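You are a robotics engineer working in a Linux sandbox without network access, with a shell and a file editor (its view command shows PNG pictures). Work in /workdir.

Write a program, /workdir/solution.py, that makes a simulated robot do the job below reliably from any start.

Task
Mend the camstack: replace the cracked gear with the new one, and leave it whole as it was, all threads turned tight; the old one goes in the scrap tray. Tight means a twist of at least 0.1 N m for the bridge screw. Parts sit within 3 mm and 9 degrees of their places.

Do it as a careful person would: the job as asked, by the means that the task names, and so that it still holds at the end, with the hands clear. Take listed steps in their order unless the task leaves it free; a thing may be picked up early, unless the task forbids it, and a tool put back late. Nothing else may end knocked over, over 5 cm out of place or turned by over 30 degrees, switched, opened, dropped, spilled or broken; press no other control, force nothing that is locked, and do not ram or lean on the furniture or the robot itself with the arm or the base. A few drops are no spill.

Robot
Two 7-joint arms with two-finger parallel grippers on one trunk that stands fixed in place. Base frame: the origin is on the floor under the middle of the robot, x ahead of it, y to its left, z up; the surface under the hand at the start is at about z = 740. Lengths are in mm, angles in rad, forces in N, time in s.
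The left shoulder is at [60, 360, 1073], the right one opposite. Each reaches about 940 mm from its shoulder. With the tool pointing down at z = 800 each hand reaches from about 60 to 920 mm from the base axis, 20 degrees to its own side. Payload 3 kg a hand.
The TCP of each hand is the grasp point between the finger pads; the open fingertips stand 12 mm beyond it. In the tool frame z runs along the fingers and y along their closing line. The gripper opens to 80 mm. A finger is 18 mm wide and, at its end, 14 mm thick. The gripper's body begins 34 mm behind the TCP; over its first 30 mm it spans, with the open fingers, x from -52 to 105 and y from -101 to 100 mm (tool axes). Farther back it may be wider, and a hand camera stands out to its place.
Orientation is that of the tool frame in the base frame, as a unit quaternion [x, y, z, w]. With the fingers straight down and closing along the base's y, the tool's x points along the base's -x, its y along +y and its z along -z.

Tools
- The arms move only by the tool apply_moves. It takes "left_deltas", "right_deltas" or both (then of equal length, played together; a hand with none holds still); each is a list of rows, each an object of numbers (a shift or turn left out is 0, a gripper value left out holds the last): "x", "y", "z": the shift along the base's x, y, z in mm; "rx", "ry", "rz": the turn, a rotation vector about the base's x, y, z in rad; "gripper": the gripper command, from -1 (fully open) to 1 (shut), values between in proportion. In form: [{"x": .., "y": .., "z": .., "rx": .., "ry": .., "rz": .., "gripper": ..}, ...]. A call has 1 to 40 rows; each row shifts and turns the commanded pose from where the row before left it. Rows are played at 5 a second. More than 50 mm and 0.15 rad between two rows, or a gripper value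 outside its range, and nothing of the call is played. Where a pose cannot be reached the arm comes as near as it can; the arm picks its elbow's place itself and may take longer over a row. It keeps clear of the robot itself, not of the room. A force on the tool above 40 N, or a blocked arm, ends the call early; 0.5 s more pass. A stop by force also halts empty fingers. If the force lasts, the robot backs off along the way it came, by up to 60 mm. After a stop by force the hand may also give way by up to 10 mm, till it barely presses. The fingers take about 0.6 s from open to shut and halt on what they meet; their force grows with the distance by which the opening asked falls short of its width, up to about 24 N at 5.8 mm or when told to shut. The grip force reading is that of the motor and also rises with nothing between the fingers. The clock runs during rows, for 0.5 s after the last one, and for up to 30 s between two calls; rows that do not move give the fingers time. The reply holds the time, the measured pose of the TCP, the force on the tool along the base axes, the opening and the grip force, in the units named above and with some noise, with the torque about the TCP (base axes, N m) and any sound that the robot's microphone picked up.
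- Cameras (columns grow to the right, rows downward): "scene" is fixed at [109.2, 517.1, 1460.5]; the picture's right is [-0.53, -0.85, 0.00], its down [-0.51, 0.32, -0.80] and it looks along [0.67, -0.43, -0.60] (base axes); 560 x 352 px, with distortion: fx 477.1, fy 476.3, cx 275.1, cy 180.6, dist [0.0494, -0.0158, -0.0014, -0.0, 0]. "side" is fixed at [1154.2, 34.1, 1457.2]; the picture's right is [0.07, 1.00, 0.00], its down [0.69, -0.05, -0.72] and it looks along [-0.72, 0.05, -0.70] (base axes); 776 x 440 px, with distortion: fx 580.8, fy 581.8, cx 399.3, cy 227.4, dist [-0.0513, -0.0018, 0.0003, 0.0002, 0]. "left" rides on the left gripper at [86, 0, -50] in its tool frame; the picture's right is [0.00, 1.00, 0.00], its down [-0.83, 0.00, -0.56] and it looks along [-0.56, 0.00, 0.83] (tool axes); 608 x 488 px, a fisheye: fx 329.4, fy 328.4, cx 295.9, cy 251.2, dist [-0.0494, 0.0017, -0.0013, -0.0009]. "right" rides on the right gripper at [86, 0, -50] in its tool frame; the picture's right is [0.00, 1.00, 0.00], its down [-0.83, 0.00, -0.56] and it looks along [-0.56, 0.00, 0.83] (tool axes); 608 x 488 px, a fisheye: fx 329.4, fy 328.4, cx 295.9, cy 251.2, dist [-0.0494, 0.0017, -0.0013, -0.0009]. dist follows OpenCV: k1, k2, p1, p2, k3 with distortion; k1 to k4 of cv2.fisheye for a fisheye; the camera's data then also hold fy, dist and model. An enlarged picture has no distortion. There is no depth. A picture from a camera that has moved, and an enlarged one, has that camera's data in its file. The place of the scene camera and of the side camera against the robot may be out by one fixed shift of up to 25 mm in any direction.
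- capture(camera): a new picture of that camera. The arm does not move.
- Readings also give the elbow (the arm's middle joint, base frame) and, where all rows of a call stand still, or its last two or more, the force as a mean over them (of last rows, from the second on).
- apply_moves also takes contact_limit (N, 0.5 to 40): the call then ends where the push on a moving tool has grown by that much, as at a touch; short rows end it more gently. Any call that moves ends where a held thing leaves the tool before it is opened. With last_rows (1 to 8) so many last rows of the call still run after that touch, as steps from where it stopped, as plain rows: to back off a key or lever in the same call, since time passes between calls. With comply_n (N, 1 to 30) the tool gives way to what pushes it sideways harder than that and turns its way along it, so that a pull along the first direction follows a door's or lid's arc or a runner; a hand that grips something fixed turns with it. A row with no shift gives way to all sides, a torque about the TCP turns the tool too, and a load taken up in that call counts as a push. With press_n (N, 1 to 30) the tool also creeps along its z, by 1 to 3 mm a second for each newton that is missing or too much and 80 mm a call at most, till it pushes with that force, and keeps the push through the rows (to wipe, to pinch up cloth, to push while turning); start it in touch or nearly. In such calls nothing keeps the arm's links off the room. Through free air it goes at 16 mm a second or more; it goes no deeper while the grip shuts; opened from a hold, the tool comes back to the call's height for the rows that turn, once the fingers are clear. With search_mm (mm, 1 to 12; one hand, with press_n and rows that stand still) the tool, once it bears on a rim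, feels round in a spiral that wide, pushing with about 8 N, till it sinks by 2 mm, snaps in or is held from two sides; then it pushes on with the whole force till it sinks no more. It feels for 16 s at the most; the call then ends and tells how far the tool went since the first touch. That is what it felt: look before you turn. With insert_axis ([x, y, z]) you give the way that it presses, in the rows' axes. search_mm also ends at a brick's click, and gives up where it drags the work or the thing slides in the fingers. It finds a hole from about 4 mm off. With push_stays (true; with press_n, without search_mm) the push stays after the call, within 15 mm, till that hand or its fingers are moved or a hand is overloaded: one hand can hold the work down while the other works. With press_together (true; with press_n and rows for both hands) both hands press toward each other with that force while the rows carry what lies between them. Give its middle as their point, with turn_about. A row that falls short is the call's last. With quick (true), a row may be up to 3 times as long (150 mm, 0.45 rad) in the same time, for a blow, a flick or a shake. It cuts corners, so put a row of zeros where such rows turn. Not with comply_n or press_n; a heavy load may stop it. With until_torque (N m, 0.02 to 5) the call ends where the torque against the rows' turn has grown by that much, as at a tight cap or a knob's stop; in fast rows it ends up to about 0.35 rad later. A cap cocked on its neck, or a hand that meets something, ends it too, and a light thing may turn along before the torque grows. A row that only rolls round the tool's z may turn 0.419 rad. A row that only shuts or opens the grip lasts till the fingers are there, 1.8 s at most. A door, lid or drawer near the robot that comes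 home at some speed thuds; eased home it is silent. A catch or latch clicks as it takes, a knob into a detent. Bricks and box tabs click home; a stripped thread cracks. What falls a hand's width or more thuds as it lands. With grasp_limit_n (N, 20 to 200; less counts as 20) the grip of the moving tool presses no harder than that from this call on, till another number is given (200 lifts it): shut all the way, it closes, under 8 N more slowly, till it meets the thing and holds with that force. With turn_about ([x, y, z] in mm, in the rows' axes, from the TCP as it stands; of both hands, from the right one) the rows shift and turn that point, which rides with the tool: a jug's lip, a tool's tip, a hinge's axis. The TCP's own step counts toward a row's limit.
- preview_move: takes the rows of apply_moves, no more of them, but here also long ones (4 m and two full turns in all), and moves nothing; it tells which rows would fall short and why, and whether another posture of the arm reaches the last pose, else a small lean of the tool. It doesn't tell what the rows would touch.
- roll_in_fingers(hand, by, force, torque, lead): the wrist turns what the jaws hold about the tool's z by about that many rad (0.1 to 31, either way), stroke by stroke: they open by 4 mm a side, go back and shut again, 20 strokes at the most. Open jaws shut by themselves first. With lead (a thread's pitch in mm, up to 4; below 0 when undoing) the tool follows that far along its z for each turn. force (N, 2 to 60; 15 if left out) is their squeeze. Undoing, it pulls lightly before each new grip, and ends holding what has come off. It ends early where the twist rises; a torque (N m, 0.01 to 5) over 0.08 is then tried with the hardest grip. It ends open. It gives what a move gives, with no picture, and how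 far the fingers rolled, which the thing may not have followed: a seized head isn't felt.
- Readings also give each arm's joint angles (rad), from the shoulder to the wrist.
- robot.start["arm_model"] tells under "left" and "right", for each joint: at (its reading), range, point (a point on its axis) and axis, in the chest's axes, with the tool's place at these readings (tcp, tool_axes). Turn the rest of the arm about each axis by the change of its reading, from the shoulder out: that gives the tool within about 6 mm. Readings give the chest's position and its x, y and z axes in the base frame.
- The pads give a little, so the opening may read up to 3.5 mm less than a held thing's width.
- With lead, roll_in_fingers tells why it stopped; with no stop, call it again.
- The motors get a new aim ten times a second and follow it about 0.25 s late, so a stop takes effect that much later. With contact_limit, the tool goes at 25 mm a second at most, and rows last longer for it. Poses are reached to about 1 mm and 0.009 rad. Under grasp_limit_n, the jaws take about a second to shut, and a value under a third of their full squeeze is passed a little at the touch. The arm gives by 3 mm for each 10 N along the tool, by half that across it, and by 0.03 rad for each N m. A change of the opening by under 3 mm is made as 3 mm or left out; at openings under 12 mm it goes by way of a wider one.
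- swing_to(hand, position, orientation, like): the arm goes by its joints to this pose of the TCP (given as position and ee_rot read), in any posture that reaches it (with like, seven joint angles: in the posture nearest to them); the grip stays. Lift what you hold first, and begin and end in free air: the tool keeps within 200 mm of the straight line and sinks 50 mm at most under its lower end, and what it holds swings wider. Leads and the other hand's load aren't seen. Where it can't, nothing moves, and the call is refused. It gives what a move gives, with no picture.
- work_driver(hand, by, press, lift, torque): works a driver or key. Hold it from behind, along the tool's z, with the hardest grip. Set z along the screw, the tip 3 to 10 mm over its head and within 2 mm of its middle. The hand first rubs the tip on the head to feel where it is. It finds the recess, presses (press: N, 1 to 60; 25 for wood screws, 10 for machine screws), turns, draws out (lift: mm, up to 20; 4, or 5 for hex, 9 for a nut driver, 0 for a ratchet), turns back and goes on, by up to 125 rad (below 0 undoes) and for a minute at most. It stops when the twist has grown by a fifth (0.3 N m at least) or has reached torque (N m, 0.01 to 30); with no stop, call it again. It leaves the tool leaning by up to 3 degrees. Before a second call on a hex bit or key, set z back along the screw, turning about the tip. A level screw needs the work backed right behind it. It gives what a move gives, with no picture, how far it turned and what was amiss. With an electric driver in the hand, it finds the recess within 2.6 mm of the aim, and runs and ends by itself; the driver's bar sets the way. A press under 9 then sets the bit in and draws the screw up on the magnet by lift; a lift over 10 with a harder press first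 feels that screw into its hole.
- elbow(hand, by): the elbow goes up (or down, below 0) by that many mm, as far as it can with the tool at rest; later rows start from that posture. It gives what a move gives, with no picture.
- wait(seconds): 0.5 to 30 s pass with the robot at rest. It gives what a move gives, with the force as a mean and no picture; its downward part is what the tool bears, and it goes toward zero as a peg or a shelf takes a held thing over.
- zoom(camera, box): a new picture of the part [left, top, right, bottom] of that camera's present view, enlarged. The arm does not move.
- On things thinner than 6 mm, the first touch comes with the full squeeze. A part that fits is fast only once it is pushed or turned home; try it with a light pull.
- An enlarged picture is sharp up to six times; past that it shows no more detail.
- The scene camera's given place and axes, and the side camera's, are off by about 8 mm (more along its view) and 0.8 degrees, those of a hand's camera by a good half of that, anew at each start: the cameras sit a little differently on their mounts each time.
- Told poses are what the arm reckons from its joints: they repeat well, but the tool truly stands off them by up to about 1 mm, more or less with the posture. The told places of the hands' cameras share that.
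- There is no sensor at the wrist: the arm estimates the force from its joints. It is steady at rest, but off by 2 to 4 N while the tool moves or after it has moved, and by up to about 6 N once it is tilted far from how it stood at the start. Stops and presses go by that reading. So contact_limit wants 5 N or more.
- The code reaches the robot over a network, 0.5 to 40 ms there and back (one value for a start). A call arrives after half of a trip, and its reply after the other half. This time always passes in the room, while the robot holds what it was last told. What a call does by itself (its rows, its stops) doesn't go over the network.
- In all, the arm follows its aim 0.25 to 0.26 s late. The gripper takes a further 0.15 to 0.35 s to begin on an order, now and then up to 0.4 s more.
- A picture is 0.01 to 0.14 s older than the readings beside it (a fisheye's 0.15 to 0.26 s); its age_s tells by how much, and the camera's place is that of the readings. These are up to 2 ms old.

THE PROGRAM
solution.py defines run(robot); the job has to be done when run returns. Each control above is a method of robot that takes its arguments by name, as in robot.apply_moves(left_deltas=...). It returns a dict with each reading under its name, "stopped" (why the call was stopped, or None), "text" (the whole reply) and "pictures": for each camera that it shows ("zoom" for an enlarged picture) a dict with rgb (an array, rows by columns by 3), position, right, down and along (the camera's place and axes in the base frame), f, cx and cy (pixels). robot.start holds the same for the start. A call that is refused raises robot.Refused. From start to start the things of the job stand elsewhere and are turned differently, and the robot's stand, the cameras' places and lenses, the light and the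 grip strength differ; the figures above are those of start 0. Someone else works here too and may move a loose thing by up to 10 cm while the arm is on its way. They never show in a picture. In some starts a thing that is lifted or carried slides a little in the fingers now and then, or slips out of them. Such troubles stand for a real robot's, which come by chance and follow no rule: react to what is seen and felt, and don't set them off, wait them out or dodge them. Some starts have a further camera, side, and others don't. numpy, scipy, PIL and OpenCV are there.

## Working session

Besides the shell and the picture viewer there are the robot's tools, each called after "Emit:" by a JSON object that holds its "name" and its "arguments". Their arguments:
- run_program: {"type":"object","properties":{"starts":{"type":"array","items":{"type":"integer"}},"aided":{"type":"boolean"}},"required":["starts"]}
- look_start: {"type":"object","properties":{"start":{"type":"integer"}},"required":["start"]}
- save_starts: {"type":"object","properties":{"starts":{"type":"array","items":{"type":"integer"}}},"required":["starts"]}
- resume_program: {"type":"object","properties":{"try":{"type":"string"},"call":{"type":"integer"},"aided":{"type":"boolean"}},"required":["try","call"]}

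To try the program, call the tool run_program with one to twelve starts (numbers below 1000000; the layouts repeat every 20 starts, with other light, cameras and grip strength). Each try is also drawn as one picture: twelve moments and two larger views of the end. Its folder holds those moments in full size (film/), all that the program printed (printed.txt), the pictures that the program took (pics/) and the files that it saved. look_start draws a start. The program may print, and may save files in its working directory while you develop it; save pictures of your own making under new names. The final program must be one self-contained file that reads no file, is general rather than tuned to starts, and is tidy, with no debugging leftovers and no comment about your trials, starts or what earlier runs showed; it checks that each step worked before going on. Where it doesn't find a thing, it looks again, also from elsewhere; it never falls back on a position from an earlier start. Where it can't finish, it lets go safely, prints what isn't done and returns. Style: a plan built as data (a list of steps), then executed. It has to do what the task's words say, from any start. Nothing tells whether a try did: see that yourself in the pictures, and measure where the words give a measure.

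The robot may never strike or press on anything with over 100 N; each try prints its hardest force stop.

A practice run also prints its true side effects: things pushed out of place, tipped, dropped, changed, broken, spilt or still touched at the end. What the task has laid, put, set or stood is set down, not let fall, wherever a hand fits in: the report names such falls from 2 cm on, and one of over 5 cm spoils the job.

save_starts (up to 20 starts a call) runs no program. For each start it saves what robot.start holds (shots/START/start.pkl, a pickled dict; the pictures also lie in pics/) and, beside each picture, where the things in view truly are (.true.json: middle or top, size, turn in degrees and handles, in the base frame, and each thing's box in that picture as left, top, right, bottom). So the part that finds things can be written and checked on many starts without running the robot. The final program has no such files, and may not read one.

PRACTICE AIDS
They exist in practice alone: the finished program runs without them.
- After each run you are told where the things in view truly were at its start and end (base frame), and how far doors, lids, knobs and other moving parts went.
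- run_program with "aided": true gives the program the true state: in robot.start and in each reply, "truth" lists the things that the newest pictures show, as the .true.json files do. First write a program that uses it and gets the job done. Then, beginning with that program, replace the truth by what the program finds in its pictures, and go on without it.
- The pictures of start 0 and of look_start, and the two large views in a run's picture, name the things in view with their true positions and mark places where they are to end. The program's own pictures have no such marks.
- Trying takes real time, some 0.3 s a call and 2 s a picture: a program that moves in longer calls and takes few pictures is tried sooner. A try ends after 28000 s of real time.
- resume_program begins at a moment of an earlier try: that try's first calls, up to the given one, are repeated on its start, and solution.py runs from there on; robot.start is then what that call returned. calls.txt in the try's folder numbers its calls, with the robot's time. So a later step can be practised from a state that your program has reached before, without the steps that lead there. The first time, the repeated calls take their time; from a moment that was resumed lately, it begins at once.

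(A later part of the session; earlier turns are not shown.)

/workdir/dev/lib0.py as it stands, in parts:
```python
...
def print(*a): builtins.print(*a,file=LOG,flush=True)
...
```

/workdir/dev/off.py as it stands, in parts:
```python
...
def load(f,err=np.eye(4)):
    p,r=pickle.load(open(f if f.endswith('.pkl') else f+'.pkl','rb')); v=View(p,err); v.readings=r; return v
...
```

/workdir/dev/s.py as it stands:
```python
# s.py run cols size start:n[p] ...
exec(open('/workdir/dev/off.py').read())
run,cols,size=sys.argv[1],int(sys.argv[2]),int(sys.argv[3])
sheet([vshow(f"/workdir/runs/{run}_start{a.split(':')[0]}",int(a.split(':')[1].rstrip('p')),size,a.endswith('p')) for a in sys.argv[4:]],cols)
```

```bash
cd /workdir; cat > dev/scr.py <<'E'
import pickle,glob,sys
for d in sys.argv[1:]:
    print('##',d); last=None
    for f in sorted(glob.glob(d+'/v*.pkl')):
        T=pickle.load(open(f,'rb'))['truth']
        s=[(t['centre'],t['tilt']) for t in T if t['name'] in('bridge screw','bearing bridge')]
        if s and s!=last: print(f[-8:-4],s); last=s
E
python3 dev/scr.py runs/024_start{1,2,3} | cut -c1-200; for s in 1 2 3; do echo "#### $s"; awk '/== step 8 /,/== step 10 /' runs/024_start$s/log.txt | cut -c1-250; done
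```

```text
## runs/024_start1
v001 [([730.0, 0.0, 827.0], 0), ([730.0, 52.0, 826.0], 0), ([730.0, -52.0, 826.0], 0)]
v032 [([730.0, 0.0, 827.0], 0), ([730.0, 52.0, 826.0], 0), ([730.0, -52.0, 827.0], 0)]
v034 [([730.0, 0.0, 827.0], 0), ([730.0, 52.0, 831.0], 0), ([730.0, -52.0, 831.0], 0)]
v035 [([578.0, 139.0, 784.0], 1), ([578.0, 191.0, 783.0], 1), ([578.0, 87.0, 784.0], 1)]
v036 [([580.0, 139.0, 744.0], 0), ([580.0, 191.0, 748.0], 0), ([580.0, 86.0, 748.0], 0)]
v068 [([732.0, 0.0, 844.0], 1), ([733.0, 51.0, 843.0], 1), ([733.0, -53.0, 844.0], 1)]
v069 [([730.0, 0.0, 827.0], 0), ([730.0, 52.0, 831.0], 0), ([880.0, -48.0, 744.0], 77)]
v070 [([730.0, 0.0, 827.0], 0), ([730.0, 52.0, 827.0], 0), ([880.0, -48.0, 744.0], 77)]
v074 [([730.0, 0.0, 827.0], 0), ([730.0, 52.0, 826.0], 0), ([880.0, -48.0, 744.0], 77)]
## runs/024_start2
v001 [([730.0, 50.0, 827.0], 0), ([730.0, 102.0, 826.0], 0), ([730.0, -2.0, 826.0], 0)]
v028 [([730.0, 50.0, 827.0], 0), ([730.0, 102.0, 827.0], 0), ([730.0, -2.0, 826.0], 0)]
v032 [([730.0, 50.0, 827.0], 0), ([730.0, 102.0, 827.0], 0), ([730.0, -2.0, 827.0], 0)]
v034 [([730.0, 50.0, 827.0], 0), ([730.0, 102.0, 831.0], 0), ([730.0, -2.0, 831.0], 0)]
v035 [([580.0, 181.0, 784.0], 0), ([580.0, 233.0, 784.0], 0), ([580.0, 129.0, 784.0], 0)]
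v036 [([580.0, 181.0, 744.0], 0), ([580.0, 233.0, 749.0], 0), ([580.0, 129.0, 748.0], 0)]
v072 [([730.0, 50.0, 845.0], 0), ([731.0, 102.0, 844.0], 0), ([731.0, -3.0, 844.0], 0)]
v073 [([730.0, 51.0, 827.0], 0), ([730.0, 102.0, 831.0], 0), ([484.0, 104.0, 748.0], 180)]
v074 [([730.0, 51.0, 827.0], 0), ([730.0, 102.0, 827.0], 0), ([484.0, 104.0, 748.0], 180)]
v080 [([730.0, 51.0, 827.0], 0), ([730.0, 102.0, 826.0], 0), ([484.0, 104.0, 748.0], 180)]
v100 [([731.0, 51.0, 827.0], 0), ([730.0, 102.0, 826.0], 0), ([484.0, 104.0, 748.0], 180)]
## runs/024_start3
v001 [([680.0, 50.0, 827.0], 0), ([680.0, 102.0, 826.0], 0), ([680.0, -2.0, 826.0], 0)]
v031 [([680.0, 50.0, 827.0], 0), ([680.0, 102.0, 827.0], 0), ([680.0, -2.0, 826.0], 0)]
v035 [([680.0, 50.0, 827.0], 0), ([680.0, 102.0, 827.0], 0), ([680.0, -2.0, 827.0], 0)]
v037 [([680.0, 50.0, 827.0], 0), ([680.0, 102.0, 831.0], 0), ([680.0, -2.0, 831.0], 0)]
v038 [([520.0, 182.0, 784.0], 1), ([520.0, 233.0, 785.0], 1), ([520.0, 129.0, 782.0], 1)]
v040 [([520.0, 182.0, 744.0], 0), ([521.0, 233.0, 748.0], 0), ([521.0, 129.0, 748.0], 0)]
v072 [([680.0, 50.0, 845.0], 0), ([681.0, 101.0, 844.0], 0), ([680.0, -3.0, 844.0], 0)]
v074 [([680.0, 50.0, 827.0], 0), ([680.0, 102.0, 831.0], 0), ([735.0, -92.0, 744.0], 77)]
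v075 [([680.0, 50.0, 827.0], 0), ([680.0, 102.0, 827.0], 0), ([735.0, -92.0, 744.0], 77)]
v081 [([680.0, 50.0, 827.0], 0), ([680.0, 102.0, 826.0], 0), ([735.0, -92.0, 744.0], 77)]
#### 1
== step 8 unscrew the right screw t 489.1 call 119
      #120 l mv (730.3 52.3 867.6 y91.3 l0.5) err [ 0.4 -0.1  0.4] 0.0 w 0.0 F [-1.6, -0.9, -1.5] 
      #121 l mv (731.7 -51.0 867.6 y-76.5 l0.0) err [-1.   0.1  0.2] 0.2 w 0.0 F [0.0, 0.9, -0.2] 
      #122 l mv (731.7 -51.0 861.4 y-76.5 l0.0) err [-0.3  0.2  0.1] 0.2 w 0.0 F [-0.1, 0.1, 0.3] 
      #123 l mv (731.4 -50.8 839.5 y-76.5 l0.2) err [0.5 0.  8.2] 0.1 w 0.0 F [0.3, 1.2, 1.6] touch
      #124 l mv (731.9 -50.8 855.7 y-76.5 l0.1) err [-0.2  0.4  0.2] 0.0 w 0.0 F [0.9, 0.8, -0.9] 
    feel 0.30
      #125 l mv (731.7 -51.0 852.3 y-76.5 l0.0) err [-0.1 -0.7 -0.3] 0.1 w 20.0 F [1.0, 0.5, 0.3] 
      #126 l mv (731.7 -51.0 844.3 y-76.5 l0.0) err [-0.3  0.4 -0.3] 0.4 w 20.0 F [0.3, 0.0, 0.9] 
  #127 roll_in_fingers {'hand': 'left', 'by': -31, 'force': 25, 'lead': -1.0} t 569.3 (730.3 -52.1 847.2 y74.3 l0.8) w 17.2 | None | ['fingers rolled: -15.184', 'strokes: 6']
      #129 l mv (730.3 -52.1 862.1 y74.3 l0.8) err [-0.5  0.2  0.1] 0.0 w 20.0 F [-0.8, 1.0, -0.3] 
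      #130 l mv (729.8 -51.9 867.7 y74.3 l0.8) err [0.1 0.1 0. ] 0.2 w 0.0 F [-0.4, 0.8, -2.1] 
      #131 l mv (731.7 -51.0 867.7 y-76.5 l0.0) err [ 0.5 -0.8  0.3] 0.2 w 0.0 F [0.0, 0.0, 0.0] 
      #132 l mv (731.7 -51.0 861.4 y-76.5 l0.0) err [-0.1  0.3 -0.2] 0.3 w 0.0 F [1.1, -1.0, 1.0] 
      #133 l mv (731.6 -50.7 839.2 y-76.2 l0.2) err [ 0.2 -0.5 10.9] 0.0 w 0.0 F [0.7, 0.3, 1.5] touch
      #134 l mv (731.8 -51.2 858.1 y-76.2 l0.2) err [-0.3  0.2  0. ] 0.0 w 0.0 F [0.6, 0.1, -0.8] 
    feel 2.70
      #135 l mv (731.7 -51.0 854.5 y-76.5 l0.0) err [-0.  -0.1 -0.5] 0.5 w 20.0 F [0.8, 0.9, 0.1] 
      #136 l mv (731.7 -51.0 846.5 y-76.5 l0.0) err [-0.1 -0.2  0.2] 0.3 w 20.0 F [-0.2, 0.8, -0.1] 
  #137 roll_in_fingers {'hand': 'left', 'by': -31, 'force': 25, 'lead': -1.0} t 633.1 (730.0 -51.4 853.6 y74.8 l0.3) w 9.6 | it has come off its thread and is still held | ['fingers rolled: -12.043', 'strokes: 5']
      #138 l mv (730.0 -51.4 845.6 y74.8 l0.3) err [ 0.5 -0.1  3. ] 0.0 w 9.0 F [-1.5, 0.6, 0.6] touch
      #140 l mv (730.5 -51.5 863.5 y74.8 l0.3) err [-0.3  0.4 -0.5] 0.0 w 20.0 F [-0.3, 1.2, -1.3] 
== step 9 take off the bridge t 637.0 call 140
   pick left bridge (731.6 1.0 837.3 y-89.8 l0.0)
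      #141 l mv (730.2 -51.1 867.5 y74.8 l0.3) err [-0.1  0.   0.5] 0.0 w 45.2 F [-0.6, 1.6, -1.4] 
      #142 l mv (731.6 1.0 927.3 y-89.8 l0.0) err [ 0.1  0.3 -0.3] 0.2 w 45.2 F [0.7, -0.7, -2.8] 
    v034 l inspect bridge 0.90 OK (731.5 0.2 823.1 y0.3) moved [-0.1 -0.8  0. ] [0.  0.  0.1] T[730.0, 0.0, 827.0] y-90 t0
      #144 l mv (731.5 0.2 882.3 y-89.7 l0.0) err [-0.1 -0.6 -0.4] 0.2 w 38.0 F [-0.4, 0.0, -2.2] 
      #145 l mv (731.5 0.2 837.3 y-89.7 l0.0) err [0.1 0.1 0.1] 0.2 w 38.0 F [-0.5, 0.2, 0.0] 
   picked w 21.4
      #147 l mv (730.7 -0.4 857.4 y-89.7 l0.3) err [1.2 1.1 0.7] 0.4 w 21.4 F [-1.1, 1.1, -1.8] 
      #148 l mv (731.9 0.7 869.6 y-89.7 l0.1) err [-0.2  0.5 -1.1] 0.1 w 21.4 F [0.0, 0.0, -2.5] 
      #149 l mv (579.2 139.4 869.6 y-89.7 l0.3) err [ 0.3 -0.9  0. ] 0.2 w 21.4 F [-0.1, -0.9, -0.8] 
      #150 l mv (579.2 139.4 794.4 y-89.7 l0.3) err [-0.6  0.2  0.4] 0.3 w 21.4 F [-0.9, 0.1, -2.6] 
    v035 l inspect bridge 0.87 OK (579.6 139.5 780.6 y0.2) moved [ 0.2 -0.7  0.1] [-0.6  0.5 -0.1] T[578.0, 139.0, 784.0] y-90 t1 in tool [-0.1  1.  14.2]
      #152 l mv (580.0 140.0 748.3 y-89.6 l0.6) err [ 0.5 -0.6  5.9] 0.3 w 21.4 F [0.1, 0.5, -1.0] touch
      #154 l mv (580.6 138.0 844.2 y-89.7 l0.9) err [-0.4  0.3  0.4] 0.0 w 28.4 F [0.2, 0.2, -1.8] 
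    v036 l inspect bridge 0.72 OK (581.9 138.7 740.1 y0.2) moved [ 1.9 -1.3  0. ] [ 0.   0.  -0.1] T[580.0, 139.0, 744.0] y-90 t0
== step 10 take off the blue cam t 660.0 call 155
#### 2
== step 8 unscrew the right screw t 466.8 call 120
      #121 l mv (730.1 102.5 867.4 y94.9 l0.0) err [-0.5  0.2 -0.1] 0.0 w 0.0 F [1.4, -0.9, 0.0] 
      #122 l mv (730.0 -2.0 867.4 y-73.4 l0.0) err [-0.6 -0.2 -0. ] 0.1 w 0.0 F [1.9, 0.7, 0.2] 
      #123 l mv (730.0 -2.0 861.4 y-73.4 l0.0) err [ 0.2 -0.2 -0.1] 0.1 w 0.0 F [0.5, -0.1, -0.3] 
      #124 l mv (730.2 -2.2 839.3 y-73.3 l0.1) err [ 0.2 -0.3  8.5] 0.2 w 0.0 F [0.7, -1.2, 1.1] touch
      #125 l mv (730.4 -2.5 855.8 y-73.2 l0.1) err [-0.2  0.1  0.1] 0.0 w 0.0 F [0.9, 0.3, -0.3] 
    feel 0.40
      #126 l mv (730.0 -2.0 852.3 y-73.4 l0.0) err [0.1 0.4 0.1] 0.3 w 19.9 F [0.4, 0.6, 0.1] 
      #127 l mv (730.0 -2.0 844.3 y-73.4 l0.0) err [ 0.1 -0.1 -0.7] 0.2 w 19.9 F [1.6, 0.3, 0.7] 
  #128 roll_in_fingers {'hand': 'left', 'by': -31, 'force': 25, 'lead': -1.0} t 544.6 (729.8 -2.4 846.4 y77.1 l0.7) w 17.5 | None | ['fingers rolled: -15.184', 'strokes: 6']
      #130 l mv (729.8 -2.5 861.4 y77.1 l0.7) err [0.  0.3 0. ] 0.0 w 20.6 F [2.1, 1.9, 0.2] 
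      #131 l mv (729.8 -2.2 867.7 y77.1 l0.7) err [-0.1  0.1  0.1] 0.0 w 0.0 F [1.7, 1.8, -0.1] 
      #132 l mv (730.0 -2.0 867.7 y-73.4 l0.0) err [-0.3  0.1  0.4] 0.3 w 0.0 F [1.2, 1.2, -0.1] 
      #133 l mv (730.0 -2.0 861.4 y-73.4 l0.0) err [-0.1 -0.8 -0.2] 0.2 w 0.0 F [0.8, 0.9, -0.1] 
      #134 l mv (729.9 -2.8 839.2 y-73.5 l0.1) err [ 0.5  0.1 11. ] 0.0 w 0.0 F [0.6, -0.2, 1.4] touch
      #135 l mv (730.4 -2.7 858.2 y-73.5 l0.1) err [-0.2  0.   0.2] 0.0 w 0.0 F [2.2, 0.3, -0.2] 
    feel 2.80
      #136 l mv (730.0 -2.0 854.6 y-73.4 l0.0) err [-0.3  0.6 -0. ] 0.2 w 19.9 F [2.1, -0.2, -0.6] 
      #137 l mv (730.0 -2.0 846.6 y-73.4 l0.0) err [-0.2 -0.  -0.6] 0.3 w 19.9 F [1.6, 0.6, 0.8] 
  #138 roll_in_fingers {'hand': 'left', 'by': -31, 'force': 25, 'lead': -1.0} t 609.6 (730.3 -1.7 853.1 y77.7 l0.5) w 9.4 | it has come off its thread and is still held | ['fingers rolled: -12.043', 'strokes: 5']
      #139 l mv (730.3 -1.7 845.1 y77.7 l0.5) err [-0.3 -0.3  2.7] 0.2 w 9.4 F [1.1, 0.9, 1.0] touch
      #141 l mv (730.1 -2.0 862.8 y77.8 l0.5) err [-0.1  0.4 -0.3] 0.0 w 20.3 F [0.7, 0.1, 0.3] 
== step 9 take off the bridge t 614.0 call 141
   pick left bridge (730.1 50.0 837.3 y-90.1 l0.0)
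      #142 l mv (730.0 -1.6 867.6 y77.8 l0.5) err [ 0.3 -0.2  0.4] 0.0 w 45.1 F [1.0, 0.4, -1.3] 
      #143 l mv (730.1 50.0 927.3 y-90.1 l0.0) err [ 0.1  0.9 -0.9] 0.3 w 45.1 F [1.8, -0.1, 0.2] 
    v034 l inspect bridge 0.88 OK (730.6 48.9 823.1 y0.0) moved [ 0.4 -1.1  0. ] [0.  0.  0.1] T[730.0, 50.0, 827.0] y-90 t0
      #145 l mv (730.6 48.9 882.3 y-90.0 l0.0) err [ 0.1 -0.5  0.3] 0.3 w 38.1 F [1.4, 0.8, -0.7] 
      #146 l mv (730.6 48.9 837.3 y-90.0 l0.0) err [-0.2  0.5 -0. ] 0.2 w 38.1 F [2.5, 0.8, -0.1] 
   picked w 21.3
      #148 l mv (730.4 49.4 857.3 y-89.8 l0.2) err [-0.2  0.4  0. ] 0.0 w 21.3 F [0.8, 0.7, -0.8] 
      #149 l mv (730.2 49.8 869.3 y-89.8 l0.2) err [ 0.  -0.1  0. ] 0.0 w 21.3 F [2.4, 0.6, -0.3] 
      #150 l mv (579.8 180.5 869.3 y-89.8 l0.2) err [-0.3 -0.1  0. ] 0.0 w 21.3 F [2.8, -0.3, -1.0] 
      #151 l mv (579.8 180.5 794.3 y-89.8 l0.2) err [0.3 0.2 0.1] 0.0 w 21.3 F [0.4, 0.2, -1.2] 
    v035 l inspect bridge 0.90 OK (580.4 180.5 780.2 y-0.1) moved [ 0.1  0.2 -0. ] [ 0.1  0.5 -0.1] T[580.0, 181.0, 784.0] y-90 t0 in tool [-0.2  0.2 14.2]
      #153 l mv (580.0 180.3 748.3 y-89.7 l0.7) err [-0.1  0.5  6. ] 0.2 w 21.3 F [0.7, -0.5, -0.3] STOP stopped in row 12 (left hand): the force on the tool passed its limit at 40 N (the readings are from after the
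      #155 l mv (578.9 180.7 844.2 y-89.8 l0.7) err [-0.1  0.   0.6] 0.0 w 28.3 F [2.0, 0.2, 0.4] 
    v036 l inspect bridge 0.83 OK (580.5 180.4 740.1 y-0.1) moved [0.5 0.4 0. ] [ 0.   0.  -0.1] T[580.0, 181.0, 744.0] y-90 t0
== step 10 take off the blue cam t 636.4 call 156
#### 3
== step 8 unscrew the right screw t 495.6 call 135
      #136 l mv (679.7 103.0 867.5 y102.7 l0.3) err [0.  0.2 0.3] 0.0 w 0.0 F [0.4, -0.9, 0.2] 
      #137 l mv (680.5 -3.3 867.5 y-75.3 l0.0) err [-0.3  0.7  0.3] 0.3 w 0.0 F [0.1, 0.0, 0.3] 
      #138 l mv (680.5 -3.3 861.4 y-75.3 l0.0) err [-0.   0.5 -0.1] 0.4 w 0.0 F [-0.6, -1.1, 1.4] 
      #139 l mv (680.5 -2.8 839.3 y-75.3 l0.4) err [ 0.4 -0.2  8.3] 0.2 w 0.0 F [-0.6, -1.2, 3.3] touch
      #140 l mv (680.9 -3.0 855.6 y-75.3 l0.2) err [-0.4 -0.2 -0.4] 0.0 w 0.0 F [1.0, -0.4, 1.4] 
    feel 0.20
      #141 l mv (680.5 -3.3 852.3 y-75.3 l0.0) err [-0.2 -0.3  0.4] 0.3 w 20.0 F [0.8, 0.0, 1.5] 
      #142 l mv (680.5 -3.3 844.3 y-75.3 l0.0) err [-0.   0.5 -0.3] 0.4 w 20.0 F [0.0, -0.6, 1.4] 
  #143 roll_in_fingers {'hand': 'left', 'by': -31, 'force': 25, 'lead': -1.0} t 573.8 (679.8 -1.6 847.6 y84.2 l0.6) w 17.2 | None | ['fingers rolled: -15.359', 'strokes: 6']
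      #145 l mv (679.8 -1.6 862.6 y84.2 l0.6) err [0.3 0.5 0.4] 0.0 w 20.2 F [1.4, -0.3, 0.9] 
      #146 l mv (680.1 -1.1 867.6 y84.2 l0.6) err [-0.1 -0.2 -0.6] 0.0 w 0.0 F [0.7, -0.2, 1.0] 
      #147 l mv (680.5 -3.3 867.6 y-75.3 l0.0) err [-0.4  0.4 -0.4] 0.4 w 0.0 F [0.9, -0.4, 0.8] 
      #148 l mv (680.5 -3.3 861.4 y-75.3 l0.0) err [-0.4 -1.1  0.2] 0.5 w 0.0 F [0.7, 1.1, 1.3] 
      #149 l mv (680.1 -4.4 839.6 y-75.6 l0.4) err [ 0.5  0.4 10.8] 0.0 w 0.0 F [0.2, 0.1, 2.2] touch
      #150 l mv (680.6 -4.0 858.4 y-75.6 l0.4) err [-0.4  0.2 -0.4] 0.1 w 0.0 F [-0.3, -1.3, 0.3] 
    feel 3.00
      #151 l mv (680.5 -3.3 854.8 y-75.3 l0.0) err [ 0.1 -0.3 -0.1] 0.3 w 20.0 F [-0.3, -0.8, 0.4] 
      #152 l mv (680.5 -3.3 846.8 y-75.3 l0.0) err [ 0.1  0.1 -0.1] 0.3 w 20.0 F [0.4, -1.2, 1.9] 
  #153 roll_in_fingers {'hand': 'left', 'by': -31, 'force': 25, 'lead': -1.0} t 636.8 (680.2 -0.9 853.9 y84.9 l0.5) w 9.8 | it has come off its thread and is still held | ['fingers rolled: -12.217', 'strokes: 5']
      #154 l mv (680.2 -0.9 845.9 y84.9 l0.5) err [-0.1 -0.2  2.8] 0.1 w 9.5 F [0.1, -0.8, 2.4] touch
      #156 l mv (680.1 -1.1 863.7 y84.9 l0.4) err [0.  0.1 0.1] 0.0 w 19.5 F [0.2, -1.0, 1.3] 
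== step 9 take off the bridge t 640.9 call 156
   pick left bridge (680.2 48.7 837.3 y-89.6 l0.0)
      #157 l mv (680.1 -1.0 867.6 y84.9 l0.4) err [ 0.  -0.1 -0.2] 0.0 w 44.5 F [0.3, -1.0, 0.3] 
      #158 l mv (680.2 48.7 927.3 y-89.6 l0.0) err [-0.2  1.5  0.1] 0.4 w 44.5 F [0.7, -1.9, 0.3] 
    v037 l inspect bridge 0.87 OK (680.1 48.4 823.1 y0.4) moved [-0.1 -0.3  0. ] [0. 0. 0.] T[680.0, 50.0, 827.0] y-90 t0
      #160 l mv (680.1 48.4 882.3 y-89.6 l0.0) err [-0.1 -1.1 -0.9] 0.3 w 37.5 F [0.5, -0.6, 1.9] 
      #161 l mv (680.1 48.4 837.3 y-89.6 l0.0) err [0.2 0.3 0.2] 0.4 w 37.5 F [0.7, -0.2, 1.9] 
   picked w 21.5
      #163 l mv (680.4 48.7 857.5 y-89.9 l0.3) err [0.  0.1 0.7] 0.0 w 21.5 F [0.4, -0.5, 0.6] 
      #164 l mv (680.4 48.8 869.5 y-89.9 l0.3) err [-0.3  0.1 -0.1] 0.0 w 21.5 F [0.6, -0.1, 0.2] 
      #165 l mv (520.3 180.3 869.5 y-89.9 l0.3) err [ 0.3  0.3 -0.4] 0.0 w 21.5 F [0.8, -1.3, 0.7] 
      #166 l mv (520.3 180.3 794.5 y-89.9 l0.3) err [-0.5 -0.5  0.3] 0.0 w 21.5 F [-0.2, -0.1, 1.1] 
    v039 l inspect bridge 0.80 OK (519.9 179.7 779.6 y0.2) moved [ 0.5  0.2 -0.8] [ 1.7 -0.2 -0.2] T[520.0, 182.0, 784.0] y-90 t1 in tool [-0.1  0.1 15.2]
      #168 l mv (520.0 180.5 749.3 y-89.8 l1.4) err [0.5 0.3 5.3] 0.1 w 21.5 F [-0.2, -0.3, 2.0] touch
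      #170 l mv (520.6 183.2 844.6 y-89.5 l1.5) err [-0.5 -0.   0. ] 0.2 w 28.5 F [0.3, -1.1, -0.2] 
    v040 l inspect bridge 0.69 OK (520.3 181.6 740.1 y0.5) moved [0.3 1.6 0. ] [0.  0.  0.1] T[520.0, 182.0, 744.0] y-90 t0
== step 10 take off the blue cam t 664.0 call 171
```

```bash
cd /workdir; for s in 1 2 3 12 13; do echo "#### $s"; awk '/== step 20 /,/== step 21 /' runs/024_start$s/log.txt | tail -n +8| cut -c1-200; done; sed -n '330,340p' runs/024_start2/calls.txt | cut -c1-300; ls runs/024_start2 | grep -v pkl; ls runs/024_start2/film
```

```text
#### 1
   picked w 21.6
      #325 l mv (581.9 139.1 869.1 y-89.8 l0.3) err [-0.8  0.5  0.1] 0.1 w 21.6 F [0.7, -0.5, -3.3] 
      #326 l mv (731.8 0.6 869.1 y-89.9 l0.3) err [ 0.5 -0.2 -0.3] 0.5 w 21.6 F [-1.5, 0.8, -3.0] 
      #327 l mv (731.8 0.6 854.1 y-89.9 l0.3) err [ 0.  -0.5  0.1] 0.2 w 21.6 F [-0.8, 0.4, -1.6] 
    v068 l inspect bridge 0.81 OK (733.0 0.4 840.3 y0.2) moved [ 1.4 -0.   0.1] [0.1 0.8 0.1] T[732.0, 0.0, 844.0] y-90 t1 in tool [ 0.4  1.1 13.9]
      #329 l mv (731.6 0.7 854.0 y-90.0 l1.0) err [0.6 0.6 0.5] 0.2 w 21.6 F [-0.6, -0.2, -2.0] 
      #330 l mv (732.2 1.3 836.0 y-90.0 l0.8) err [-1.4 -0.5  8.9] 0.0 w 21.6 F [-0.9, 0.3, -1.4] touch
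  #331 apply_moves {'press_n': 8, 'search_mm': 3} t 924.0 (730.8 0.6 837.3 y-89.8 l1.0) w 21.6 | stopped in row 10 (left hand): it sank and bears again, or is held from two sides; the commanded pose i
      #332 l mv (730.8 0.6 836.0 y-89.8 l1.0) err [0.  0.  1.3] 0.0 w 21.6 F [-2.4, 0.2, 3.2] 
      #334 l mv (729.3 1.2 926.1 y-89.8 l1.0) err [-0.3 -0.4  0.1] 0.2 w 28.4 F [-0.2, -0.1, -1.5] 
    v069 l inspect bridge 0.80 OK (732.5 0.2 823.1 y0.3) moved [ 0.9 -0.8  0. ] [0.  0.  0.1] T[730.0, 0.0, 827.0] y-90 t0
== step 21 run in the left screw t 927.6 call 335
#### 2
   picked w 21.3
      #331 l mv (580.1 180.9 869.6 y-90.4 l0.2) err [-0.7  0.3 -0.1] 0.0 w 21.3 F [0.4, -0.9, -0.7] 
      #332 l mv (729.7 49.8 869.6 y-90.5 l0.2) err [ 0.3 -0.1 -0.5] 0.1 w 21.3 F [1.4, 0.8, -1.5] 
      #333 l mv (729.7 49.8 854.6 y-90.5 l0.2) err [ 0.2 -0.1  0.7] 0.0 w 21.3 F [2.2, 0.1, -1.3] 
    v072 l inspect bridge 0.85 OK (730.3 49.1 840.8 y-0.1) moved [-0.  -0.8  0. ] [ 0.  -0.1 -0.1] T[730.0, 50.0, 845.0] y-90 t0 in tool [-0.6  0.4 14.5]
      #335 l mv (730.1 50.6 854.6 y-90.4 l0.0) err [-0.4  0.3 -0.6] 0.1 w 21.3 F [2.2, 1.3, -0.8] 
      #336 l mv (729.7 50.9 836.6 y-90.4 l0.0) err [ 0.6 -0.7  2.2] 0.4 w 21.3 F [1.4, -0.2, 3.4] 
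      #338 l mv (730.1 49.6 928.8 y-90.4 l0.4) err [-0.2  1.1 -1.6] 0.7 w 28.3 F [1.0, -0.5, -0.2] 
    v073 l inspect bridge 0.86 OK (730.7 49.3 823.1 y-0.8) moved [ 0.5 -0.7  0. ] [ 0.   0.  -0.7] T[730.0, 51.0, 827.0] y-91 t0
== step 21 run in the left screw t 908.7 call 339
#### 3
   picked w 21.5
      #331 l mv (520.4 181.0 869.7 y-89.4 l0.3) err [-0.1 -0.4 -0.2] 0.0 w 21.5 F [0.2, -0.3, -1.4] 
      #332 l mv (680.1 49.0 869.7 y-89.5 l0.3) err [ 0.1  1.  -0.8] 0.2 w 21.5 F [-0.2, 0.6, 0.0] 
      #333 l mv (680.1 49.0 854.7 y-89.5 l0.3) err [-0.1 -0.8  0.4] 0.1 w 21.5 F [0.9, 0.6, 0.7] 
    v073 l inspect bridge 0.84 OK (679.6 48.1 840.3 y0.4) moved [-0.4  0.2 -0.2] [ 0.5  1.  -0.1] T[680.0, 50.0, 845.0] y-90 t0 in tool [ 0.  -0.3 14.8]
      #335 l mv (680.2 48.9 854.9 y-89.4 l1.2) err [0.1 0.1 0.5] 0.5 w 21.5 F [-0.6, -0.5, 0.9] 
      #336 l mv (680.3 49.0 836.9 y-89.8 l1.1) err [ 0.3 -0.2  1.2] 0.2 w 21.5 F [-0.8, 0.0, 3.4] 
      #338 l mv (678.6 49.7 927.0 y-89.8 l1.2) err [-0.2  0.2 -0.2] 0.0 w 28.5 F [-0.2, -0.5, 2.3] 
    v074 l inspect bridge 0.82 OK (680.6 48.4 823.1 y0.7) moved [ 0.4 -0.4  0. ] [0.  0.  0.3] T[680.0, 50.0, 827.0] y-90 t0
== step 21 run in the left screw t 915.0 call 339
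#### 12
   picked w 21.3
      #302 l mv (560.2 179.5 868.9 y-89.6 l0.1) err [-0.2 -0.8 -0. ] 0.2 w 21.3 F [-0.1, 1.0, -1.6] 
      #303 l mv (729.7 49.3 868.9 y-90.0 l0.1) err [-0.9  0.2  0.1] 0.4 w 21.3 F [-0.1, -0.2, -1.0] 
      #304 l mv (729.7 49.3 853.9 y-90.0 l0.1) err [ 1.3 -0.1  0.4] 0.2 w 21.3 F [0.4, -0.2, -2.8] 
    v066 l inspect bridge 0.84 OK (730.6 49.0 840.6 y-0.1) moved [-0.4 -0.1  0.4] [-0.  -0.7 -0. ] T[731.0, 50.0, 844.0] y-90 t0 in tool [-0.2 -0.4 13.7]
      #306 l mv (729.8 49.4 853.5 y-90.0 l0.7) err [-0.2  0.3  0.4] 0.4 w 21.3 F [0.4, -0.4, -2.1] 
      #307 l mv (729.6 49.7 835.5 y-89.6 l0.7) err [ 0.2 -0.3  1.6] 0.3 w 21.3 F [1.6, -0.4, 3.3] 
      #309 l mv (730.5 49.1 927.0 y-89.6 l0.5) err [-0.5 -0.1 -1.9] 0.4 w 28.4 F [0.7, 0.9, -0.2] 
    v067 l inspect bridge 0.83 OK (729.6 48.8 822.8 y0.1) moved [-0.2 -0.4  0. ] [0.  0.  0.1] T[730.0, 51.0, 827.0] y-90 t0
== step 21 run in the left screw t 822.5 call 310
#### 13
   picked w 21.3
      #317 l mv (559.8 180.4 869.5 y-90.7 l0.1) err [-0.1  0.2 -0.5] 0.0 w 21.3 F [1.2, 1.0, 0.4] 
      #318 l mv (728.9 49.4 869.5 y-90.2 l0.1) err [-0.5 -0.4 -0.3] 0.2 w 21.3 F [0.3, -0.2, -0.4] 
      #319 l mv (728.9 49.4 854.5 y-90.2 l0.1) err [1.  0.  0.8] 0.4 w 21.3 F [-0.6, -0.2, -0.8] 
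    v067 l inspect bridge 0.82 OK (729.2 49.4 841.7 y-0.2) moved [-0.7  0.2  0.7] [-0.2 -0.1 -0.2] T[730.0, 50.0, 845.0] y-90 t0 in tool [-0.1 -0.7 13.6]
      #321 l mv (729.0 49.1 853.8 y-90.0 l0.3) err [-0.1  0.1 -0.5] 0.2 w 21.3 F [-0.3, -0.2, -0.4] 
      #322 l mv (728.9 49.2 835.8 y-90.2 l0.5) err [0.4 0.5 1.7] 0.6 w 21.3 F [2.2, 0.9, 3.4] 
      #324 l mv (729.1 50.1 927.3 y-90.2 l0.3) err [-0.2  0.  -0.8] 0.4 w 28.3 F [0.6, -0.2, 0.3] 
    v068 l inspect bridge 0.82 OK (729.6 49.0 823.2 y-0.2) moved [ 0.7 -0.1  0. ] [ 0.   0.  -0.1] T[730.0, 50.0, 827.0] y-90 t0
== step 21 run in the left screw t 855.9 call 325
330 898.6 s apply_moves
331 899.9 s apply_moves
332 901.7 s apply_moves
333 902.6 s apply_moves
334 902.6 s zoom
335 903.7 s apply_moves
336 905.5 s apply_moves
337 907.2 s apply_moves
338 908.7 s apply_moves
339 908.8 s zoom
340 910.5 s apply_moves
calls.txt
film
film.png
log.txt
pics
printed.txt
solution.py
00_0s.png
01_40s.png
02_71s.png
03_93s.png
04_127s.png
05_290s.png
06_398s.png
07_642s.png
08_793s.png
09_1057s.png
10_1369s.png
11_1600s.png
```

```bash
cd /workdir; python3 dev/s.py 024 3 500 1:68p 2:72p 3:72p 1:69p 2:73p 3:74p
```

```text
(no output)
```

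View /workdir/v/a.png

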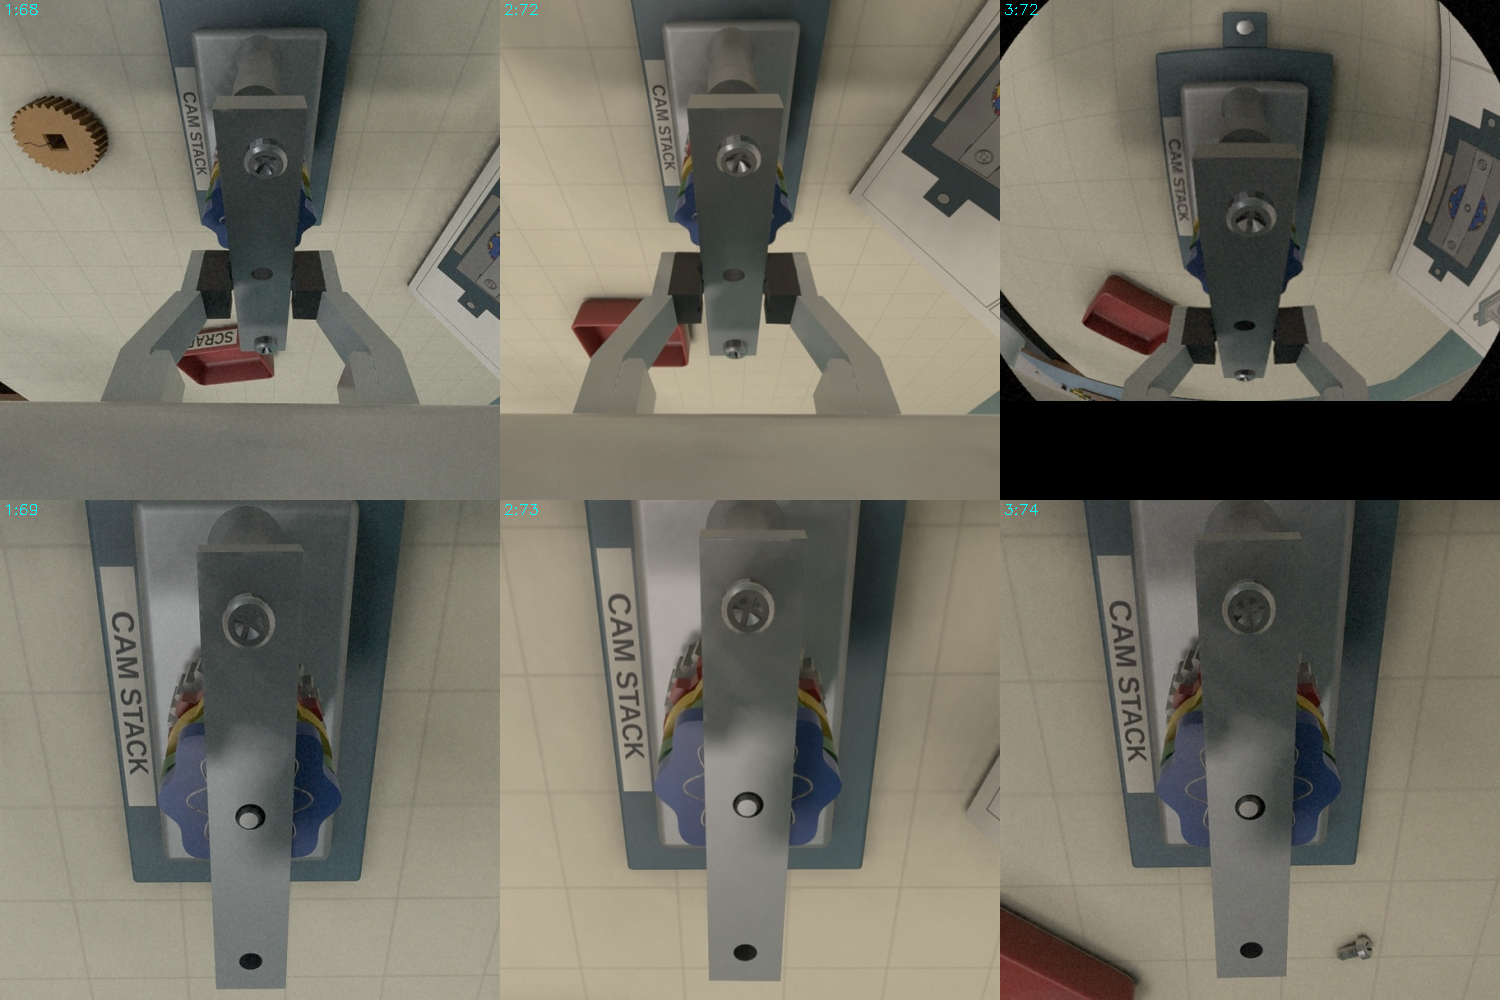

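```bash
cd /workdir; awk '/== step 9 /,/== step 10 /' runs/024_start16/log.txt | cut -c1-230; python3 dev/scr.py runs/024_start16 | cut -c1-200;  echo; awk '/== step 25 /,/== step 26 /' runs/024_start10/log.txt | cut -c1-230
```

```text
== step 9 take off the bridge t 580.0 call 157
   pick left bridge (680.8 101.9 837.6 y-89.5 l0.0)
      #158 l mv (680.0 49.3 867.8 y98.4 l0.4) err [-0.1 -0.1 -0.2] 0.0 w 45.1 F [0.2, 1.5, -1.2] 
      #159 l mv (680.8 101.9 927.6 y-89.5 l0.0) err [-1.6  0.1  0.7] 0.3 w 45.1 F [-1.1, -0.2, -1.6] 
    v036 l inspect bridge 0.86 OK (680.8 101.1 823.4 y0.5) moved [ 0.  -0.8  0. ] [ 0.  0. -0.] T[680.0, 100.0, 827.0] y-90 t0
      #161 l mv (680.8 101.1 882.6 y-89.5 l0.0) err [0.5 0.1 0.2] 0.3 w 38.2 F [-0.9, 1.4, -0.2] 
      #162 l mv (680.8 101.1 837.6 y-89.5 l0.0) err [ 0.2  0.4 -0.1] 0.2 w 38.2 F [-0.3, 1.2, 0.5] 
   picked w 21.8
      #164 l mv (680.6 101.4 857.4 y-89.4 l0.0) err [0.3 0.3 0.2] 0.2 w 0.0 F [0.2, 1.1, 0.4] STOP stopped in row 5 (left hand): the held thing left the tool; the commanded pose is now the measured one
!! FAILED take off the bridge : the bridge has left the fingers t 593.3
      #165 l mv (680.9 101.7 867.7 y-89.2 l0.1) err [-0.3 -0.2  0.3] 0.0 w 79.6 F [-0.6, 0.4, -1.6] 
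      #166 l mv (680.8 101.9 938.4 y-67.6 l0.0) err [ 0.3  0.2 -0.2] 0.0 w 79.6 F [-0.4, 1.0, -0.4] 
    v037 l inspect bridge 0.77 OK (681.4 101.6 823.4 y1.8) moved [ 0.6 -0.3  0. ] [0.  0.  1.3] T[680.0, 101.0, 827.0] y-89 t0
   pick left bridge (681.4 101.6 837.6 y-88.2 l0.0)
      #168 l mv (681.4 101.6 927.6 y-88.2 l0.0) err [-0.4  0.   0.3] 0.5 w 44.7 F [-0.7, 0.2, 1.0] 
    v038 l inspect bridge 0.86 OK (680.7 101.6 823.4 y1.8) moved [-0.7  0.1  0. ] [0. 0. 0.] T[680.0, 101.0, 827.0] y-89 t0
      #170 l mv (680.7 101.6 882.6 y-88.2 l0.0) err [ 0.7 -0.6 -0.1] 0.5 w 37.6 F [-0.5, 2.1, 0.3] 
      #171 l mv (680.7 101.6 837.6 y-88.2 l0.0) err [0.2 0.5 0.1] 0.4 w 37.6 F [0.9, 0.9, 0.2] 
   picked w 21.6
      #173 l mv (680.8 102.1 857.7 y-88.4 l0.4) err [ 0.5 -0.6  0.1] 0.0 w 21.6 F [1.0, 0.7, -0.5] 
      #174 l mv (681.3 101.5 869.7 y-88.4 l0.4) err [-0.4  0.8  0.1] 0.0 w 21.6 F [-0.2, 0.8, -1.0] 
      #175 l mv (520.1 240.5 869.7 y-88.4 l0.4) err [-0.6 -0.1  0. ] 0.2 w 21.6 F [-0.7, 1.6, -0.3] 
      #176 l mv (520.1 240.5 794.7 y-88.4 l0.4) err [ 0.1 -0.8 -0.5] 0.2 w 21.6 F [-0.2, 0.6, 0.3] 
    v040 l inspect bridge 0.81 OK (522.2 240.5 779.5 y1.5) moved [ 2.1  1.3 -0.4] [-0.1 -8.8 -0.1] T[520.0, 238.0, 781.0] y-89 t0 in tool [ 0.8  2.1 14.6]
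      #178 l mv (520.1 239.2 749.2 y-88.2 l8.9) err [-0.2  1.   8.6] 1.3 w 21.6 F [-0.5, 1.0, 1.0] touch
      #180 l mv (532.7 240.7 846.8 y-88.1 l8.1) err [ 0.1 -0.5  0.7] 0.2 w 28.6 F [-0.5, 0.3, -0.7] 
    v041 l inspect bridge 0.85 OK (519.6 238.4 740.4 y2.0) moved [-0.4 -1.6  0. ] [0.  0.  0.1] T[519.0, 238.0, 744.0] y-88 t0
== step 10 take off the blue cam t 613.9 call 181
## runs/024_start16
v001 [([680.0, 100.0, 827.0], 0), ([680.0, 152.0, 826.0], 0), ([680.0, 48.0, 826.0], 0)]
v030 [([680.0, 100.0, 827.0], 0), ([680.0, 152.0, 827.0], 0), ([680.0, 48.0, 826.0], 0)]
v034 [([680.0, 100.0, 827.0], 0), ([680.0, 152.0, 827.0], 0), ([680.0, 48.0, 827.0], 0)]
v036 [([680.0, 100.0, 827.0], 0), ([680.0, 152.0, 831.0], 0), ([680.0, 48.0, 831.0], 0)]
v037 [([680.0, 101.0, 827.0], 0), ([678.0, 153.0, 831.0], 21), ([680.0, 48.0, 831.0], 0)]
v039 [([520.0, 238.0, 781.0], 0), ([520.0, 290.0, 780.0], 0), ([520.0, 186.0, 780.0], 0)]
v041 [([519.0, 238.0, 744.0], 0), ([517.0, 290.0, 748.0], 0), ([519.0, 186.0, 748.0], 0)]
v076 [([680.0, 102.0, 844.0], 0), ([681.0, 154.0, 844.0], 0), ([681.0, 50.0, 844.0], 0)]
v078 [([680.0, 100.0, 827.0], 0), ([680.0, 152.0, 831.0], 0), ([680.0, 48.0, 831.0], 0)]

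== step 25 put the screwdriver back t 1411.9 call 448
      #449 l mv (555.1 -21.6 1037.1 y-160.0 l0.4) err [2.5 0.3 0.5] 0.3 w 31.9 F [0.1, -1.7, -2.2] 
    v090 l inspect screwdriver 0.74 OK (560.3 -19.6 974.4 y-14.7) moved [0.  1.3 4.3] [ 0.1 -0.5  0. ] T[555.0, -22.0, 970.0] y-158 t87 in tool [ 3.6 -1.2 63.2]
      #451 l mv (555.1 -21.6 1032.9 y-160.0 l0.8) err [-0.5 -1.   0.2] 0.3 w 31.9 F [0.9, -1.6, -2.3] 
      #452 r mv (485.4 -47.3 948.0 y-159.6 l91.5) err [0.2 0.9 0.1] 0.2 w 30.2 F [3.1, 0.3, 4.8] 
      #453 r mv (560.5 -20.0 950.1 y-159.6 l91.5) err [ 0.5  0.2 -0.2] 0.3 w 30.2 F [2.2, 0.2, 4.1] 
      #456 l mv (555.4 -22.2 1098.1 y-160.1 l0.7) err [ -0.3   0.3 -16.8] 0.0 w 54.0 F [-0.5, -0.6, -3.0] STOP stopped in row 2 (right hand): the held thing left the tool; the commanded pose is now the measured one
!! FAILED put the screwdriver back : the left hand did not get to its aim (stopped in row 2 (right hand): the held thing left the tool; the commanded pose is now the measured one) t 1429.6
      #457 l mv (480.0 400.0 1060.0 y-39.6 l0.0) err [-0.3  0.6  0.6] 0.2 w 54.0 F [0.9, -1.5, -1.8] 
      #458 r mv (620.0 -300.7 937.5 y90.4 l5.5) err [ 0.7  0.3 -0.5] 0.2 w 0.0 F [0.1, 1.3, -0.9] 
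!! FAILED put the screwdriver back : the screwdriver has left the fingers t 1441.7
      #459 r mv (550.7 -300.4 937.0 y90.2 l5.5) err [ 0.1 -1.3 -0.9] 0.2 w 0.0 F [1.8, 0.0, -0.4] 
      #460 r mv (410.0 -400.0 1060.0 y39.6 l0.0) err [-0.4  1.3  0.2] 0.3 w 0.0 F [0.2, 0.9, -0.2] 
      #461 r mv (480.0 -400.0 1060.0 y39.6 l0.0) err [ 0.6 -1.   0.4] 0.5 w 0.0 F [0.3, 0.3, 0.5] 
      #462 l mv (590.0 230.0 1090.0 y0.0 l0.0) err [-0.5 -0.3  0.1] 0.3 w 80.0 F [0.4, -0.1, -2.7] 
      #464 l mv (480.0 400.0 1060.0 y-39.6 l0.0) err [0.  0.7 0.1] 0.1 w 80.0 F [1.2, -2.8, -0.9] 
      #465 r mv (620.0 -230.0 1090.0 y0.0 l0.0) err [ 0.6 -0.6  0.1] 0.4 w 80.0 F [0.0, 0.6, 0.1] 
    v093 r inspect screwdriver 0.89 OK (719.9 -257.4 753.5 y-5.4) moved [-0.1  2.6  0. ] [ 0.1 -0.   1. ] T[721.0, -258.0, 748.0] y-6 t173
   pick right screwdriver (740.3 -258.0 758.6 y-4.9 l12.6)
      #468 r mv (748.2 -239.9 878.8 y-4.9 l12.6) err [-0.7  0.5  0.6] 0.2 w 25.1 F [0.5, 1.0, 1.0] 
      #469 r mv (748.2 -239.9 846.4 y-4.9 l12.6) err [ 0.3 -0.5  0.1] 0.2 w 25.1 F [0.2, 0.1, 0.1] 
    v095 r inspect screwdriver 0.79 OK (718.8 -258.8 753.6 y-5.6) moved [-1.1 -1.4  0.1] [-0.   0.  -0.2] T[721.0, -258.0, 748.0] y-6 t173
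      #471 r mv (743.2 -250.4 802.5 y-5.2 l12.7) err [-0.7  0.1 -0.1] 0.1 w 18.1 F [0.5, 0.4, 0.0] 
      #472 r mv (739.2 -259.5 758.6 y-5.2 l12.7) err [0.5 0.8 0.4] 0.1 w 18.1 F [0.7, 0.3, 0.7] 
   picked w 5.1
      #474 r mv (739.7 -258.7 878.2 y-5.2 l12.7) err [-0.1  0.  -0.4] 0.1 w 5.1 F [0.7, 0.6, -0.3] 
      #475 r mv (877.9 -239.7 878.2 y85.3 l12.7) err [ 0.5  0.1 -0.4] 0.6 w 5.1 F [0.8, -0.5, -0.7] 
      #476 r mv (877.9 -239.7 799.0 y85.3 l12.7) err [-0.2  0.5  0.1] 0.2 w 5.1 F [0.0, 0.0, 0.6] 
    v097 r inspect screwdriver 0.74 OK (878.0 -261.1 793.8 y85.0) moved [-0.  -1.   0.2] [ 1.3 -0.1  0. ] T[878.0, -258.0, 788.0] y85 t173 in tool [21.4 -0.8  7.1]
      #478 r mv (878.8 -238.6 752.4 y85.4 l13.2) err [0.4 0.1 6. ] 0.3 w 5.1 F [0.6, -1.2, 1.7] touch
      #480 r mv (861.5 -229.1 846.1 y85.4 l12.9) err [ 0.   0.5 -0.5] 0.0 w 12.1 F [1.5, -1.0, 2.2] 
    v099 r inspect screwdriver 0.84 OK (879.5 -259.5 753.6 y84.4) moved [1.3 1.1 0.1] [-0.  -0.  -0.4] T[879.0, -257.0, 748.0] y84 t173
== step 26 put the cracked gear in the scrap tray t 1475.6 call 481
```

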